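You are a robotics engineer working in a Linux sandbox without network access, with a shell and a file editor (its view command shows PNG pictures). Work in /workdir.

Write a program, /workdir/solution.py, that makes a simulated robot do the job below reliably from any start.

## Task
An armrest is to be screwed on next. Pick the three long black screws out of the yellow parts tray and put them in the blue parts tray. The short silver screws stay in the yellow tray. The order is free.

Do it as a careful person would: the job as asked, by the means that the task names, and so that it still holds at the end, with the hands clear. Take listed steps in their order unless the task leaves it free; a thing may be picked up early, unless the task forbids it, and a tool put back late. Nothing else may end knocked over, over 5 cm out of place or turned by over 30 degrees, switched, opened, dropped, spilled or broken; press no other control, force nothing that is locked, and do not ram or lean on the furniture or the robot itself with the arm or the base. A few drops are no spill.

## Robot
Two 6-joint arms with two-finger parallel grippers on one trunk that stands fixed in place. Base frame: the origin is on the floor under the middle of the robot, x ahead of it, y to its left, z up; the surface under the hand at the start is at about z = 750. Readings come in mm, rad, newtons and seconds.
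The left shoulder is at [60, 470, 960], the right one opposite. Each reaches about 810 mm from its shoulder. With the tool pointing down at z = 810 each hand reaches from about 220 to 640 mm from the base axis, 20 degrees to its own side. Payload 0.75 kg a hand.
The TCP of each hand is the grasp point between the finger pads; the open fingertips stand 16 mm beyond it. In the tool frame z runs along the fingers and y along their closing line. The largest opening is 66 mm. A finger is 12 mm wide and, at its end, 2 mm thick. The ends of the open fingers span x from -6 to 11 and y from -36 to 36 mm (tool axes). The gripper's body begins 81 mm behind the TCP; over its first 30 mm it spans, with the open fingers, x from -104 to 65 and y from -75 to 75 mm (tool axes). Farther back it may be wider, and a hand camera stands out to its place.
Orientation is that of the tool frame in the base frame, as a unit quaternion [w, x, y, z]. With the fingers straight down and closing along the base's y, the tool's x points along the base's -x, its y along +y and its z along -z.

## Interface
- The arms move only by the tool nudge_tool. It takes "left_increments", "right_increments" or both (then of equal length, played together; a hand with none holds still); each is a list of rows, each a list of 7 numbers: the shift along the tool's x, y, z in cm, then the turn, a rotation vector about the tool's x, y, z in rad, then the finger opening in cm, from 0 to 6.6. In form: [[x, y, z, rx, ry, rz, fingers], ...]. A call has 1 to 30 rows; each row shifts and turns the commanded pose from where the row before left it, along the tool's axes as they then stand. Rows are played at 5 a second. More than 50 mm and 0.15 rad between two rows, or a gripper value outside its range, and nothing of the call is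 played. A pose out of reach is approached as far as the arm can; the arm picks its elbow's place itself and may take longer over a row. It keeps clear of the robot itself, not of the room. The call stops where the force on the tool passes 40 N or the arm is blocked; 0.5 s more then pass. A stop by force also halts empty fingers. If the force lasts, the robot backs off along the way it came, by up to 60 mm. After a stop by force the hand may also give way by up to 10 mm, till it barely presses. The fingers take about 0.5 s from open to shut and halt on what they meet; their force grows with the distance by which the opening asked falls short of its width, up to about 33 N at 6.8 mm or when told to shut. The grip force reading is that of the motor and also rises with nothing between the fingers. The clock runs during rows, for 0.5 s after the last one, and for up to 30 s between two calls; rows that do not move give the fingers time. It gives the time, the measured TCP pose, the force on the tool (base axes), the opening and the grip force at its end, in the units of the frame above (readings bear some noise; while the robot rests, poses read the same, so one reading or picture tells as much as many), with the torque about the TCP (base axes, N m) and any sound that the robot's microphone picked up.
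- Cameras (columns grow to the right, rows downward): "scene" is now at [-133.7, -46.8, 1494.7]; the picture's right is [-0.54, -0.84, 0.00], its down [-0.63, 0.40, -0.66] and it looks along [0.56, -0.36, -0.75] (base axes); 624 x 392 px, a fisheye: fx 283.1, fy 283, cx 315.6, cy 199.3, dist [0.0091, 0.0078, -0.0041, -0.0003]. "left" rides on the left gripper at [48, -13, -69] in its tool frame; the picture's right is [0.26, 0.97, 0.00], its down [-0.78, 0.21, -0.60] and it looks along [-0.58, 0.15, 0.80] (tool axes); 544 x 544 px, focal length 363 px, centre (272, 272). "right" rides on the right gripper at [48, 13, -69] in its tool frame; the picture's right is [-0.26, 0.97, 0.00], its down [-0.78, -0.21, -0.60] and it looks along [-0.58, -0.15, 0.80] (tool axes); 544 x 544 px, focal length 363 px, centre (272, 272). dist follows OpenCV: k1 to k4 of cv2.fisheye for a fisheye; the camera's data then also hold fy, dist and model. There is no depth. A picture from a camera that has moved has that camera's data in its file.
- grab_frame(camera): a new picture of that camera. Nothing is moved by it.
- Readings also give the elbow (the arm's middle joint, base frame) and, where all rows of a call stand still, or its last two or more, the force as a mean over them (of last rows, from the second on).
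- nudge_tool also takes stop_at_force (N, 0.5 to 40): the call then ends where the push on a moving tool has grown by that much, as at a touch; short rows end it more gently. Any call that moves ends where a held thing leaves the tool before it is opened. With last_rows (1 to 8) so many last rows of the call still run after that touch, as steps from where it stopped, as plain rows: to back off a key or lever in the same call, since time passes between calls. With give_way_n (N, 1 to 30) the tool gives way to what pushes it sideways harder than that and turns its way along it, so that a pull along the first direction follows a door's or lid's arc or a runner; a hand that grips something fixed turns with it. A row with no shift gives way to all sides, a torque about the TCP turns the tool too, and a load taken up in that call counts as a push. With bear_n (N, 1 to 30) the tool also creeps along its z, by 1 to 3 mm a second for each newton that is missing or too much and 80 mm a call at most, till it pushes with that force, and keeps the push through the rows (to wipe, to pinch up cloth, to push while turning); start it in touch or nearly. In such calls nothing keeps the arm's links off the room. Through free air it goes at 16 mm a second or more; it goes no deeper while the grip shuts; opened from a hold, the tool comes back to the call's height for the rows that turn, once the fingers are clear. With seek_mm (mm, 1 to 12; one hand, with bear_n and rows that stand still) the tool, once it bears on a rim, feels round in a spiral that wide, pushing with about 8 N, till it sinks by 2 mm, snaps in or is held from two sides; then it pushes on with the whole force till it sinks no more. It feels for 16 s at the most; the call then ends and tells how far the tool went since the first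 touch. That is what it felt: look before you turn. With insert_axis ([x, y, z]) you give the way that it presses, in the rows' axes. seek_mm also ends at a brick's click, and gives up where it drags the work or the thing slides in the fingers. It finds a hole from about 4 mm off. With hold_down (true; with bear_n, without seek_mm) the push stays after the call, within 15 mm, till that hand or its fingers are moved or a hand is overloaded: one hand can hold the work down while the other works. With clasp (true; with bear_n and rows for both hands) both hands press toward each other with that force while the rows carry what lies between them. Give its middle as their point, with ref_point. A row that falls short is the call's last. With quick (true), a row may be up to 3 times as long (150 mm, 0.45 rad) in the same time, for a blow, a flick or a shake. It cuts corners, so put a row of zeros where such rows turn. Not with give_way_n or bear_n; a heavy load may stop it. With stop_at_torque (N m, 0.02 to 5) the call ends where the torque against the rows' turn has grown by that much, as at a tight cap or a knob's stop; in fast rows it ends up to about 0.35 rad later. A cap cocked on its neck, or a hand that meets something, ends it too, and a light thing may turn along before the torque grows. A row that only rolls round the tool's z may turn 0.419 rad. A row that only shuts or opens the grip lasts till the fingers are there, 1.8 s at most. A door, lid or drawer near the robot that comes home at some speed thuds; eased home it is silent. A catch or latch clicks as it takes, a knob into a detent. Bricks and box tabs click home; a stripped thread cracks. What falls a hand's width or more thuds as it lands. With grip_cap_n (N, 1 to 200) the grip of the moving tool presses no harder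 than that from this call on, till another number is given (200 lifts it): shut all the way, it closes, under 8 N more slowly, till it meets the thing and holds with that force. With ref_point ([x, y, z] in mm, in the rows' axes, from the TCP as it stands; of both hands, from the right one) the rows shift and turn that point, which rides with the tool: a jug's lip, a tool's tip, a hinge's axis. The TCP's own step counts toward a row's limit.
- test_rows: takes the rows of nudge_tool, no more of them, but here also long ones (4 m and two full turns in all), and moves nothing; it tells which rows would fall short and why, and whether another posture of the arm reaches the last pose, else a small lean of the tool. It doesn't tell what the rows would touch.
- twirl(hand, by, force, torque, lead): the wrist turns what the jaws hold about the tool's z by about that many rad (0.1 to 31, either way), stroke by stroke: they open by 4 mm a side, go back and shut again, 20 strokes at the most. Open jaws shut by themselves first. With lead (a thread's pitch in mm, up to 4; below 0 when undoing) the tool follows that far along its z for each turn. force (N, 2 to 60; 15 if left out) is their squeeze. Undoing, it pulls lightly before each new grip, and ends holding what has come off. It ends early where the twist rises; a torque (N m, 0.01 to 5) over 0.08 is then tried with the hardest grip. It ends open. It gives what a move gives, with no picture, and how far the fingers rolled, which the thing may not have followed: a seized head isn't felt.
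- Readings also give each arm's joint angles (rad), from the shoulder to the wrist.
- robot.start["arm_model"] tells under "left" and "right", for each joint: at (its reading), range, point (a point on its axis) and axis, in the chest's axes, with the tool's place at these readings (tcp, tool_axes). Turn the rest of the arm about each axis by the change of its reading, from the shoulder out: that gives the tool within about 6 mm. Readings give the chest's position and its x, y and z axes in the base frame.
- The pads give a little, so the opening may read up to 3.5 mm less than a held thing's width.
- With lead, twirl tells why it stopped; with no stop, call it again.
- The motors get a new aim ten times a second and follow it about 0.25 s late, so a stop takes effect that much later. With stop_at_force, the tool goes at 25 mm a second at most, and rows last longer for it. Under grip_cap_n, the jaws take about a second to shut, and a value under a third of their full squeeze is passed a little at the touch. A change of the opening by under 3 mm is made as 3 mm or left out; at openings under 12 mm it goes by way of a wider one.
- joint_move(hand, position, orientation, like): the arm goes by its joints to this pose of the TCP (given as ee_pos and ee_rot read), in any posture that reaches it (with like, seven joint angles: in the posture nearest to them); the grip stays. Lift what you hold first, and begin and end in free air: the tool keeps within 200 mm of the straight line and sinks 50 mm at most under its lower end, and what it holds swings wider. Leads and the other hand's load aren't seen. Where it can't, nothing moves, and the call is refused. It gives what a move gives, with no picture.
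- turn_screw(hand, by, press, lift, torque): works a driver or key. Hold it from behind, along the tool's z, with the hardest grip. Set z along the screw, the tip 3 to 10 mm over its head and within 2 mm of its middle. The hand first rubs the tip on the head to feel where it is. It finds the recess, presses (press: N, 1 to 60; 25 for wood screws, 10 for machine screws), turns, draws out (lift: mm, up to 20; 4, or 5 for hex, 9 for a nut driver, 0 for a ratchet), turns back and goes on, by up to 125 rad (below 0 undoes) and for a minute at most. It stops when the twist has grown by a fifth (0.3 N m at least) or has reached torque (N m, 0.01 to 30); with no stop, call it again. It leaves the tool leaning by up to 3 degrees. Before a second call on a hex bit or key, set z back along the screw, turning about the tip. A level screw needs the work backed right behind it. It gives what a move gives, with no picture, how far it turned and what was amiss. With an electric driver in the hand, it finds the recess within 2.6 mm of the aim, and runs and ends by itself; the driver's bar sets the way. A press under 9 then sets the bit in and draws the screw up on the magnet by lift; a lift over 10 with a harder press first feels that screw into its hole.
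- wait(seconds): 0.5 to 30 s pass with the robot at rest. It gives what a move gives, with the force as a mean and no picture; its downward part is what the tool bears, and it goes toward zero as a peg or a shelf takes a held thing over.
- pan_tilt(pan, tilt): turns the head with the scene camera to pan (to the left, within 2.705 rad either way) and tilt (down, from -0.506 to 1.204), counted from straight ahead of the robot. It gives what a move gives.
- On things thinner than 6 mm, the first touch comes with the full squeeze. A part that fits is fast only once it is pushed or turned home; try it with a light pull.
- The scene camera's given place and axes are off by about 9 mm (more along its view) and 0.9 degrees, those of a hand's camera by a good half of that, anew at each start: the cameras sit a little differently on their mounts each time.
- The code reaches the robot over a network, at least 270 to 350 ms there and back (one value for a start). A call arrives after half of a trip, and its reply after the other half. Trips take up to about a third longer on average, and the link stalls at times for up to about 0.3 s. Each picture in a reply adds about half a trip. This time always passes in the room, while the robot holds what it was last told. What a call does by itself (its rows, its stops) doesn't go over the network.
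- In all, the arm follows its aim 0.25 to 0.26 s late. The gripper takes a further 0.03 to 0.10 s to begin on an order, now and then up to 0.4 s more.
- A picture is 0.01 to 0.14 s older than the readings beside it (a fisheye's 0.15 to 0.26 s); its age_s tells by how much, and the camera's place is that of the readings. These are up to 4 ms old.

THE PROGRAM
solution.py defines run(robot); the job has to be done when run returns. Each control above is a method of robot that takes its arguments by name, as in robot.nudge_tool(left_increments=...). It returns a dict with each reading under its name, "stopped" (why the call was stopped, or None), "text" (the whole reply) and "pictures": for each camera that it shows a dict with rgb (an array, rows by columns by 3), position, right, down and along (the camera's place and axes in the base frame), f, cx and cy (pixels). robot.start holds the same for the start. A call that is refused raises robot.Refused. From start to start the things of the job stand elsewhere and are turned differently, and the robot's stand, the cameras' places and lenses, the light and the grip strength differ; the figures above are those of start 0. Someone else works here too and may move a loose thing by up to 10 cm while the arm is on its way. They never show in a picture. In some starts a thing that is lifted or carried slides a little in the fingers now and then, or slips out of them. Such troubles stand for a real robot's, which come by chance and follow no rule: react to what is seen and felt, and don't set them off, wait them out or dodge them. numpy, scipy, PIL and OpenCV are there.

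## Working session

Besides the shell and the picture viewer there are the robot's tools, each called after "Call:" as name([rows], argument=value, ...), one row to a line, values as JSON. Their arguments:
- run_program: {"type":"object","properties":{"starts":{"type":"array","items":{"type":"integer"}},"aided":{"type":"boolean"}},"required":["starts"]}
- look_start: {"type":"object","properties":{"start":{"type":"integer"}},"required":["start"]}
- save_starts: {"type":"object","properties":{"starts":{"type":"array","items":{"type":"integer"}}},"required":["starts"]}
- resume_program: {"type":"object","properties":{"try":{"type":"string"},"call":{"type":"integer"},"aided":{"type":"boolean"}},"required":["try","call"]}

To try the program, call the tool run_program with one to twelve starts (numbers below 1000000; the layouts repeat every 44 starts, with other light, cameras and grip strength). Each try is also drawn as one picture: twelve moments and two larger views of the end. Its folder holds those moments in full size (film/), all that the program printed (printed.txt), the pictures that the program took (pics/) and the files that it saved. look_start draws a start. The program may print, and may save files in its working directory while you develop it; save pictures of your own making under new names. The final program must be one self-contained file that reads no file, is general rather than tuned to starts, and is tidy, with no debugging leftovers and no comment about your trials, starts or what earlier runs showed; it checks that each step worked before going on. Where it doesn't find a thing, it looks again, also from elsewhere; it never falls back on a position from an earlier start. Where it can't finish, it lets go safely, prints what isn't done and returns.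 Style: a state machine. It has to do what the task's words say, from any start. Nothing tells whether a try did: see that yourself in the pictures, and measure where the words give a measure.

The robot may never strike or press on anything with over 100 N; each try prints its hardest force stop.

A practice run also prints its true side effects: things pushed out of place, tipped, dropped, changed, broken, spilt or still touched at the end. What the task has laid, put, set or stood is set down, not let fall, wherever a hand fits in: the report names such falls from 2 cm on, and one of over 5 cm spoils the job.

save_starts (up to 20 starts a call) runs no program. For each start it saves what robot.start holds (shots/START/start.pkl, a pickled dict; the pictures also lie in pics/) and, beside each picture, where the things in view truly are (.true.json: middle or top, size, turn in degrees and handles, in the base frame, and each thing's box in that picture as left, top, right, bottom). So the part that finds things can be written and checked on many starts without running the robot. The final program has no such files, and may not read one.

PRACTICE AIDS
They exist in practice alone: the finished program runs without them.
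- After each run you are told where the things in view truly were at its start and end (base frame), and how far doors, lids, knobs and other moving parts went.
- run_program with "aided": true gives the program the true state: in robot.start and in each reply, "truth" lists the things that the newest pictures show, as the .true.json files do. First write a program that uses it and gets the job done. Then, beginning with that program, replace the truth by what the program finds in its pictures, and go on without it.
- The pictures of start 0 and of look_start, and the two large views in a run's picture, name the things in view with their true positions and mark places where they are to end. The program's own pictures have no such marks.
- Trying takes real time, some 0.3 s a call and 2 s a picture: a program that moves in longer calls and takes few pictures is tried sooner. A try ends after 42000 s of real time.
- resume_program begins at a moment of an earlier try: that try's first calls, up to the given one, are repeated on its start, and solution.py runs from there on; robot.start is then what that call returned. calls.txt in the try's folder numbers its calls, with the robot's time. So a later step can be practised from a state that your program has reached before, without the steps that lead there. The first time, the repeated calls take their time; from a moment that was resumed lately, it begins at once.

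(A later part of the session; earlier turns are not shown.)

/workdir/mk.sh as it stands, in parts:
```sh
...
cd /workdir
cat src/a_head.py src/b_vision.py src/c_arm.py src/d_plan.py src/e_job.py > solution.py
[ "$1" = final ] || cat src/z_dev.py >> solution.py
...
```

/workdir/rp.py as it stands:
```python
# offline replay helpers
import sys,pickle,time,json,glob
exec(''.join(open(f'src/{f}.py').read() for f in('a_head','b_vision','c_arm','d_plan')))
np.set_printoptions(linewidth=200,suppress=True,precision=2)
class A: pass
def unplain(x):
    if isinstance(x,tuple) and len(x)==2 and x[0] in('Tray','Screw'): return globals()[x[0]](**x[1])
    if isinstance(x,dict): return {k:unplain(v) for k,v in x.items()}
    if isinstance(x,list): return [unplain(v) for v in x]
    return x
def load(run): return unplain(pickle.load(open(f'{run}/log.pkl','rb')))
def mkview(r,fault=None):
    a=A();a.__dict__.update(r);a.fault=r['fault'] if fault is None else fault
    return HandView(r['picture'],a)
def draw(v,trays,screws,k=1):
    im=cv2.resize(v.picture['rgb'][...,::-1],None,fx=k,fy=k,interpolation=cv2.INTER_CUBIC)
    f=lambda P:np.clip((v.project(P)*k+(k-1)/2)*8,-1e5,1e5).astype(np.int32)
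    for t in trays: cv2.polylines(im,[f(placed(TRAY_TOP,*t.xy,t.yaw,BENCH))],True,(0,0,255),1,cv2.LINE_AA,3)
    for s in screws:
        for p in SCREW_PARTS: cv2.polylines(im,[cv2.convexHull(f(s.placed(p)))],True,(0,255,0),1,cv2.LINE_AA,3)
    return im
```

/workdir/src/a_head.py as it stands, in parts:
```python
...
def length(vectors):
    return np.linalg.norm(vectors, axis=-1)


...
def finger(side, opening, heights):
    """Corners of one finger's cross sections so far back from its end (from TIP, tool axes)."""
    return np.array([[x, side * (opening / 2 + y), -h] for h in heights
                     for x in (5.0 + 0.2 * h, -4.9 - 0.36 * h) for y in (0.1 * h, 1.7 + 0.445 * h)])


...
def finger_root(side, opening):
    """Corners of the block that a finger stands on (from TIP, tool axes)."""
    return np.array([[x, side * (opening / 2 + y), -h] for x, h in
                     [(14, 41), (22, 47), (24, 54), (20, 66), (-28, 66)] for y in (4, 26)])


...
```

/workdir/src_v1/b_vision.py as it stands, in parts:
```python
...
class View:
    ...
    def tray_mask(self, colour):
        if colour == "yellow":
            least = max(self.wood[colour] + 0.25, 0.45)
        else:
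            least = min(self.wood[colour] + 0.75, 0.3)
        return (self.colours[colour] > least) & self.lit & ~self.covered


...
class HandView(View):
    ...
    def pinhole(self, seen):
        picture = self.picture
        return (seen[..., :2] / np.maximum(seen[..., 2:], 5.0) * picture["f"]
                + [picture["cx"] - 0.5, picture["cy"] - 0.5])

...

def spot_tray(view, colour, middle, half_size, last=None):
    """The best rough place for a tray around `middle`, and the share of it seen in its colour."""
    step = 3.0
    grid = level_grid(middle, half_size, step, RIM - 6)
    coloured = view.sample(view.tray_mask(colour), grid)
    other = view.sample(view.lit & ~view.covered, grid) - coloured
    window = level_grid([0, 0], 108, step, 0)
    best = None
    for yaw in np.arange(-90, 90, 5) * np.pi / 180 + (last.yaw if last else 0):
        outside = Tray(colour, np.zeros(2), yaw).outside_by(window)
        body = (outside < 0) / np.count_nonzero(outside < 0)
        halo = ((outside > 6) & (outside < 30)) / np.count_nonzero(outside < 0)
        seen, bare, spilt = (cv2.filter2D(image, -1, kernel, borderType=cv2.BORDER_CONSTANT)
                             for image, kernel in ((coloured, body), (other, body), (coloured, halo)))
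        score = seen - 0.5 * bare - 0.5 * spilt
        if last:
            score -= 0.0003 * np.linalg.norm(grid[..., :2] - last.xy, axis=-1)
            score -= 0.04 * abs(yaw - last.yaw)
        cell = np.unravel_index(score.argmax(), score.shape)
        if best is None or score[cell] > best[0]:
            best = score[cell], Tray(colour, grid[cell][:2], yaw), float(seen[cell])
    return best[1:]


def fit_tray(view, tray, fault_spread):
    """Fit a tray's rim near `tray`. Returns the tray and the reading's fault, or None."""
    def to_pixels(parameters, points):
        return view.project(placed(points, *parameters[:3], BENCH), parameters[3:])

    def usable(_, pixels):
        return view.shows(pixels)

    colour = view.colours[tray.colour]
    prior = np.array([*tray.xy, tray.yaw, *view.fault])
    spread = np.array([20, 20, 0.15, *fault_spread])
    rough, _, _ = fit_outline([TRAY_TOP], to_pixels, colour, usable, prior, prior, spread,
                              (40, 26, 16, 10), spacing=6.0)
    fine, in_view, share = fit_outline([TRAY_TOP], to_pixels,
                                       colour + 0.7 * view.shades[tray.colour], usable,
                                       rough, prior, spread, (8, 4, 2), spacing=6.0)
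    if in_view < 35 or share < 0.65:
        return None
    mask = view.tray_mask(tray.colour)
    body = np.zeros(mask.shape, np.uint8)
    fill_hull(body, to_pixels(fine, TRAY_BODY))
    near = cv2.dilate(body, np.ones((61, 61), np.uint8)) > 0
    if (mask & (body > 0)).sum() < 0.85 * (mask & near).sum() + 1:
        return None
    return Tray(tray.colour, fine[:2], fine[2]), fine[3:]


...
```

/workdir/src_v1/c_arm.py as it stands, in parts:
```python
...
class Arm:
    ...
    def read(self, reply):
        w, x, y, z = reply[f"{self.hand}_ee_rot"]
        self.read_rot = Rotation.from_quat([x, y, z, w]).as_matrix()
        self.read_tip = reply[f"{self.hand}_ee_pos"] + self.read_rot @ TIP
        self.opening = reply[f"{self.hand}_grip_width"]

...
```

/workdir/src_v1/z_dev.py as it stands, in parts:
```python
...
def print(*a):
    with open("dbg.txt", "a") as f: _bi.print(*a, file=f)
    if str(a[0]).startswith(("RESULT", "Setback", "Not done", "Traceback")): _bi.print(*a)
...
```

```bash
cd /workdir && cat > sv.py <<'EOF'
exec(open('rp.py').read())
ims=[]
for a in sys.argv[1:]:
    run,idx=a.split(':');L=load('runs/'+run)
    for i in map(int,idx.split(',')):
        r=L['views'][i];ims.append(draw(mkview(r),r['trays'].values(),r['screws'])[:400])
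while len(ims)%3: ims.append(ims[0]*0)
cv2.imwrite('a.png',np.vstack([np.hstack(ims[i:i+3]) for i in range(0,len(ims),3)]))
EOF
python sv.py 008_start5:15,16,25 008_start1:12,13,17
```

```text
(no output)
```

View /workdir/a.png

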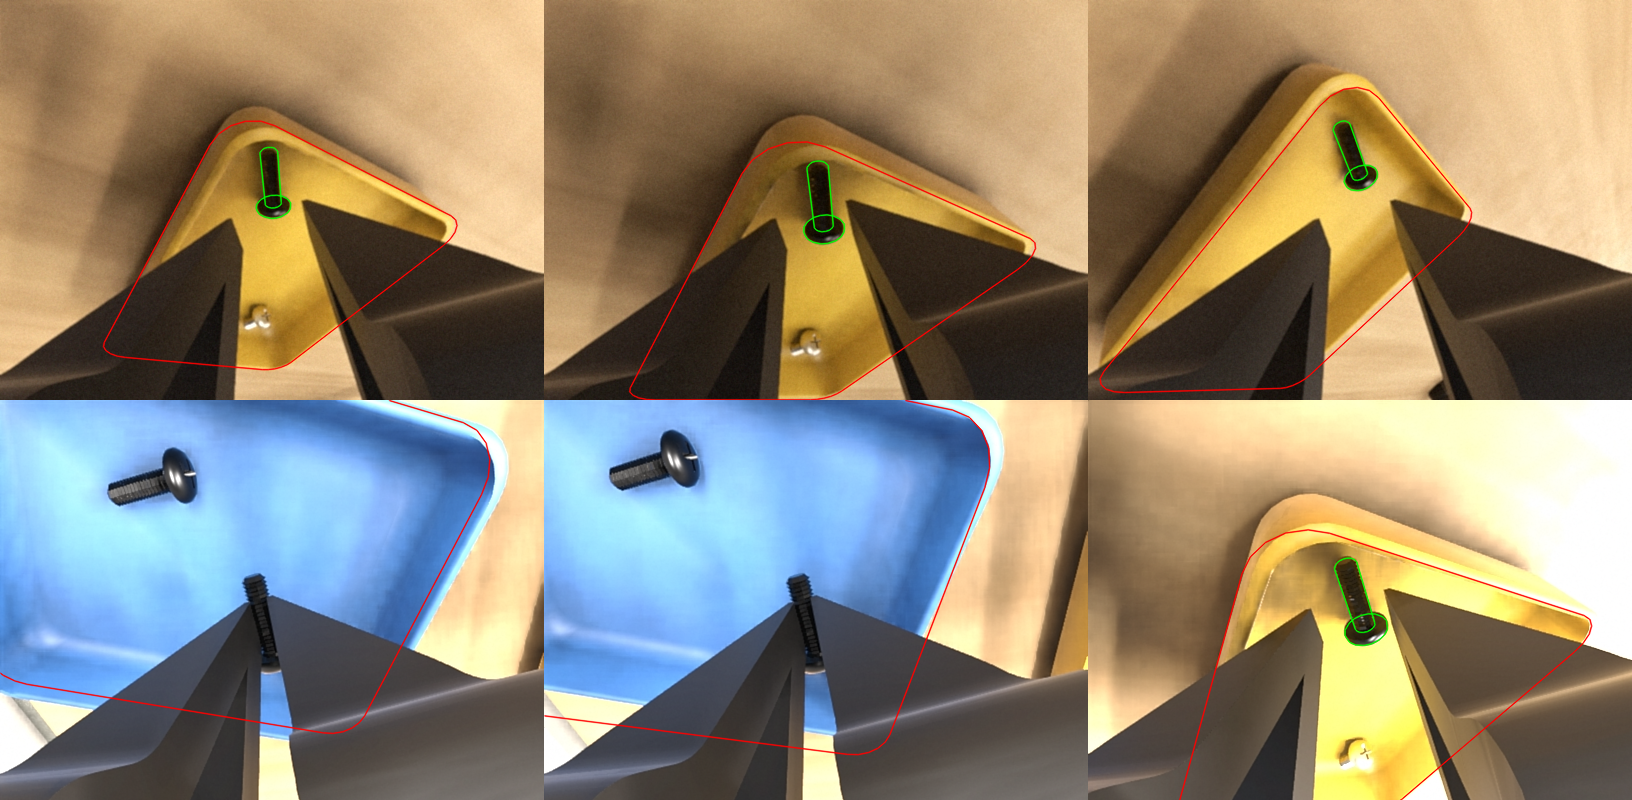

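```bash
cd /workdir && cat > tr.py <<'EOF'
exec(open('rp.py').read())
import re
src=open('src/b_vision.py').read()
f=src[src.index('def spot_tray'):src.index('def fit_tray')].replace('RIM - 6','RIM - DZ')
exec(f)
for run in sys.argv[1:]:
    L=load(run);o=run[5:]+' '
    fault={}
    for i,r in enumerate(L['views'][:45]):
        if r['state'] in('seek','count') and r['ok']: fault[r['hand']]=r['fault']
        if r['state']!='carry' or 'blue' not in r['before'][0]: continue
        v=mkview(r,fault[r['hand']]);t=r['before'][0]['blue'];o+='|'
        for DZ in(6,1):
            t0=time.time();s,sh=spot_tray(v,'blue',t.xy,210,last=t)
            o+=f" {length(s.xy-t.xy):.0f},{np.degrees(s.yaw-t.yaw):.0f}°,{sh:.2f}"
    print(o,f'{time.time()-t0:.2f}')
EOF
python tr.py runs/008_*
```

```text
008_start1 | 71,-10°,0.18 9,-5°,0.24| 6,0°,0.60 6,0°,0.56| 4,0°,0.59 7,0°,0.54| 7,5°,0.34 6,0°,0.33 0.17
008_start10 | 7,0°,0.62 3,0°,0.58| 0,0°,0.47 3,0°,0.45| 0,0°,0.61 0,0°,0.56 0.17
008_start19 | 4,-5°,0.55 6,-5°,0.52| 6,0°,0.48 6,0°,0.45| 3,0°,0.55 0,0°,0.51 0.17
008_start3 | 18,0°,0.67 6,0°,0.61 0.20
008_start5 | 6,0°,0.62 6,-5°,0.58| 0,0°,0.38 0,0°,0.35| 7,0°,0.52 0,0°,0.46 0.18
008_start9 | 15,5°,0.33 12,5°,0.32| 30,5°,0.36 30,5°,0.34| 3,0°,0.36 7,0°,0.33 0.18
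```

```bash
cd /workdir && grep -E "look#.* blue" runs/008_start9/dbg.txt; grep -E -A3 "== carry" runs/008_start1/dbg.txt | grep look; python - <<'EOF'
exec(open('rp.py').read())
ims=[]
for run,n in(('008_start9',3),('008_start1',1)):
    L=load('runs/'+run)
    for r in [r for r in L['views'] if r['state']=='carry'][:n]:
        v=mkview(r);im=draw(v,r['trays'].values(),[]);m=v.tray_mask('blue');im[m]=im[m]*0.6+[0,100,0];ims.append(cv2.resize(im,(400,400)))
cv2.imwrite('a.png',np.hstack(ims))
EOF
```

```text
   look#0 blue True [ 517.8 -149.9] -80.7 tilt [-3.8  2.7] dz 6.7
   look#11 blue True [ 530.1 -146. ] -74.7 tilt [4.2 0.7] dz 1.4
   look#12 blue True [ 528.7 -146.1] -75.5 tilt [4.7 0.7] dz 1.7
   look#24 blue True [ 525. -127.] -75.2 tilt [6.1 0.5] dz -0.4
   look#25 blue True [ 530.9 -144.6] -75.4 tilt [4.4 0.8] dz 2.3
   look#37 blue True [ 525.2 -145.4] -74.3 tilt [3.8 2.2] dz 3.8
   look#38 blue True [ 525.4 -145.2] -75.1 tilt [4.6 0.7] dz 1.6
   look#6 blue True [393.7 -81.5] 22.0 tilt [ 3.9 -1.3] dz 7.3
   look#12 blue False [394.9 -81.4] 22.1 tilt [ 2.1 -0.7] dz 9.3
   look#19 blue True [395.1 -81.6] 22.3 tilt [ 2.8 -0.7] dz 3.8
```

View /workdir/a.png

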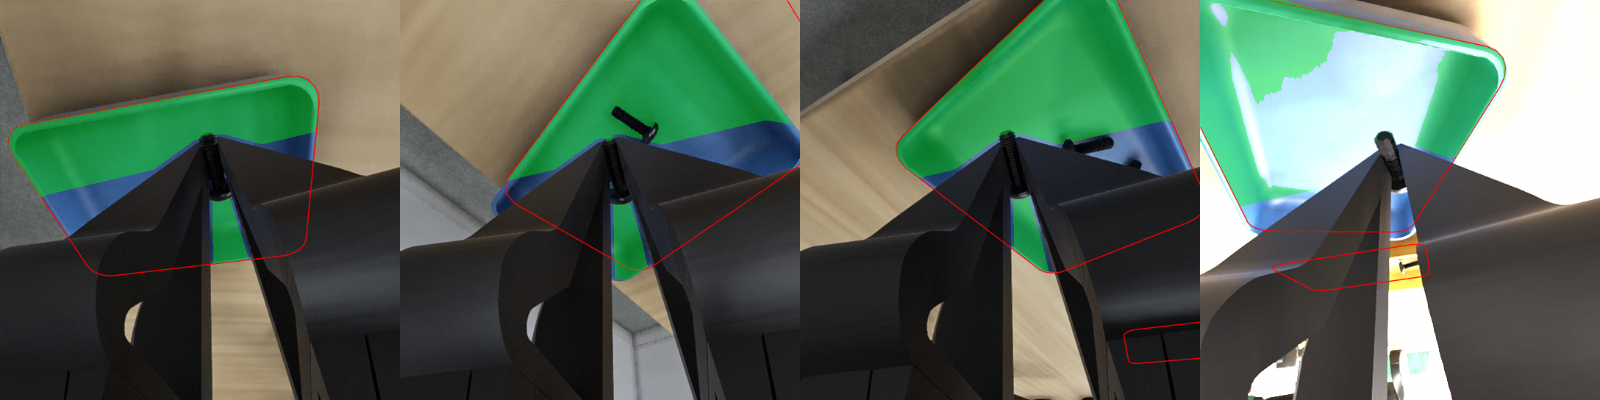

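```bash
cd /workdir && cat > t11.py <<'EOF'
exec(open('rp.py').read())
ims=[]
def root(side,opening): return np.array([[x, side * (opening / 2 + y), -h] for x, h, ys in eval(sys.argv[1]) for y in ys])
for run,idx in(('008_start9',(11,9,12)),('008_start19',(0,3,6))):
    L=load('runs/'+run)
    for i in idx:
        r=L['views'][i];v=mkview(r);im=(255*(r['picture']['rgb'][...,::-1]/255)**.6).astype(np.uint8).copy()
        for side in(-1,1):
            for part,c in((finger(side,v.opening,(0,55)),(0,255,0)),(finger_root(side,v.opening),(0,0,255)),(root(side,v.opening),(0,255,255))):
                p=v.pinhole((part-v.camera_place)@v.camera_axes)
                cv2.polylines(im,[cv2.convexHull(np.clip(p,-5000,5000).astype(np.int32))],True,c,1)
        ims.append(im[100:])
cv2.imwrite('a.png',np.vstack([np.hstack(ims[:3]),np.hstack(ims[3:])]))
EOF
python t11.py "[(13,43,(4,21)),(19,49,(4,24)),(21,56,(4,26)),(20,66,(4,26)),(-28,66,(4,26))]"
```

```text
(no output)
```

View /workdir/a.png

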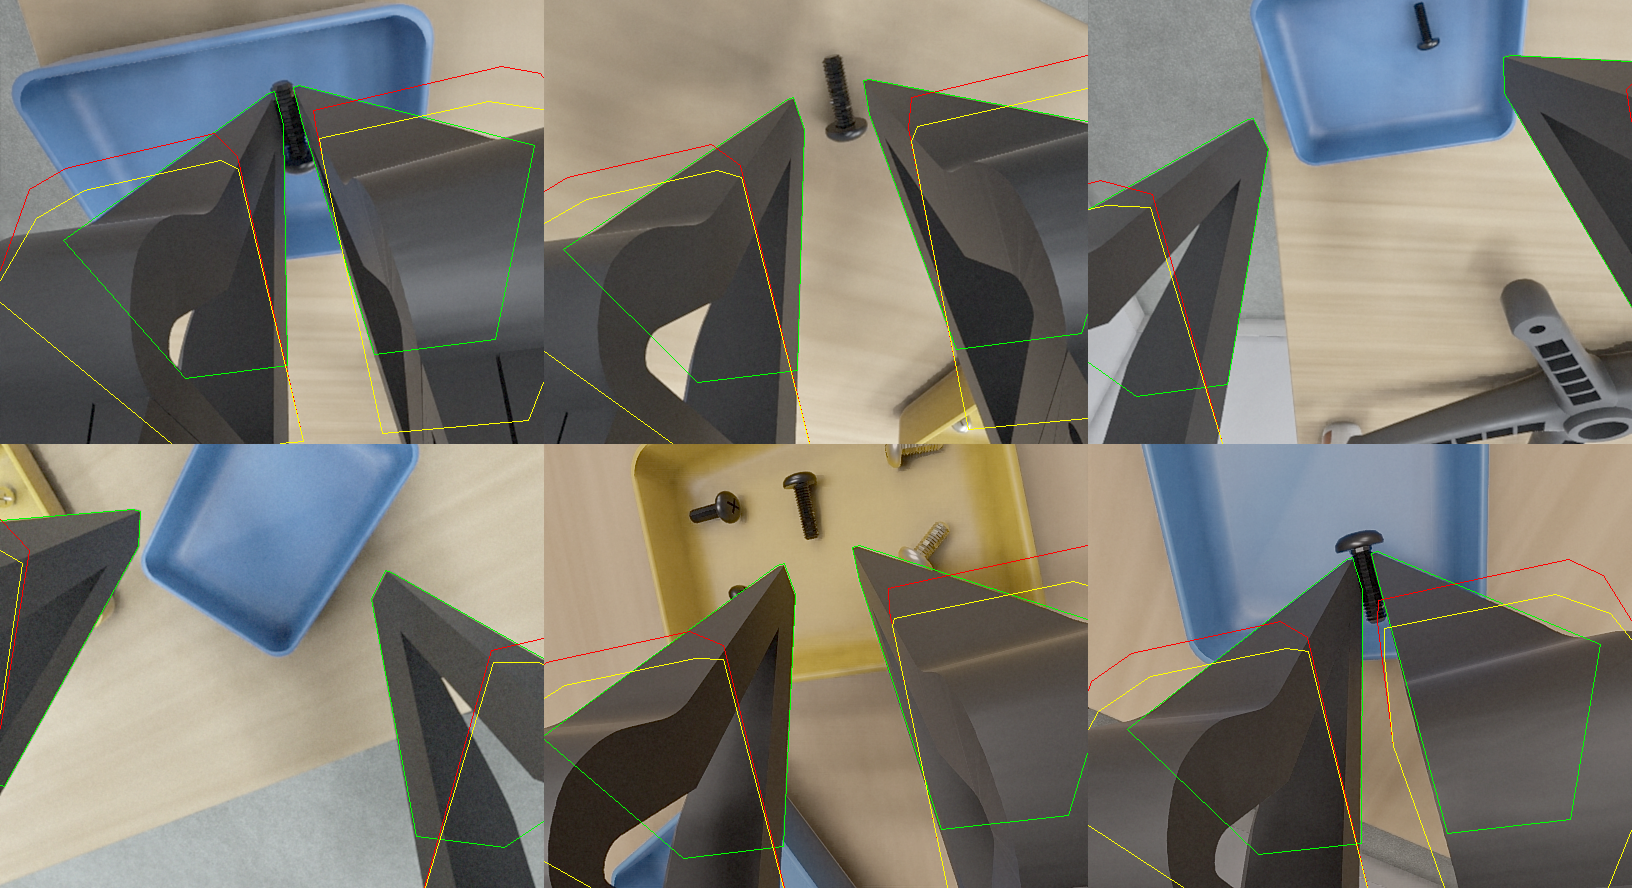

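```bash
cd /workdir && python t11.py "[(15,51,(5,27)),(19,58,(6,32)),(20,70,(7,36)),(-30,70,(7,36))]" && python -c "
import cv2;im=cv2.imread('a.png');cv2.imwrite('a.png',cv2.resize(im,None,fx=.7,fy=.7,interpolation=cv2.INTER_AREA))"
```

```text
(no output)
```

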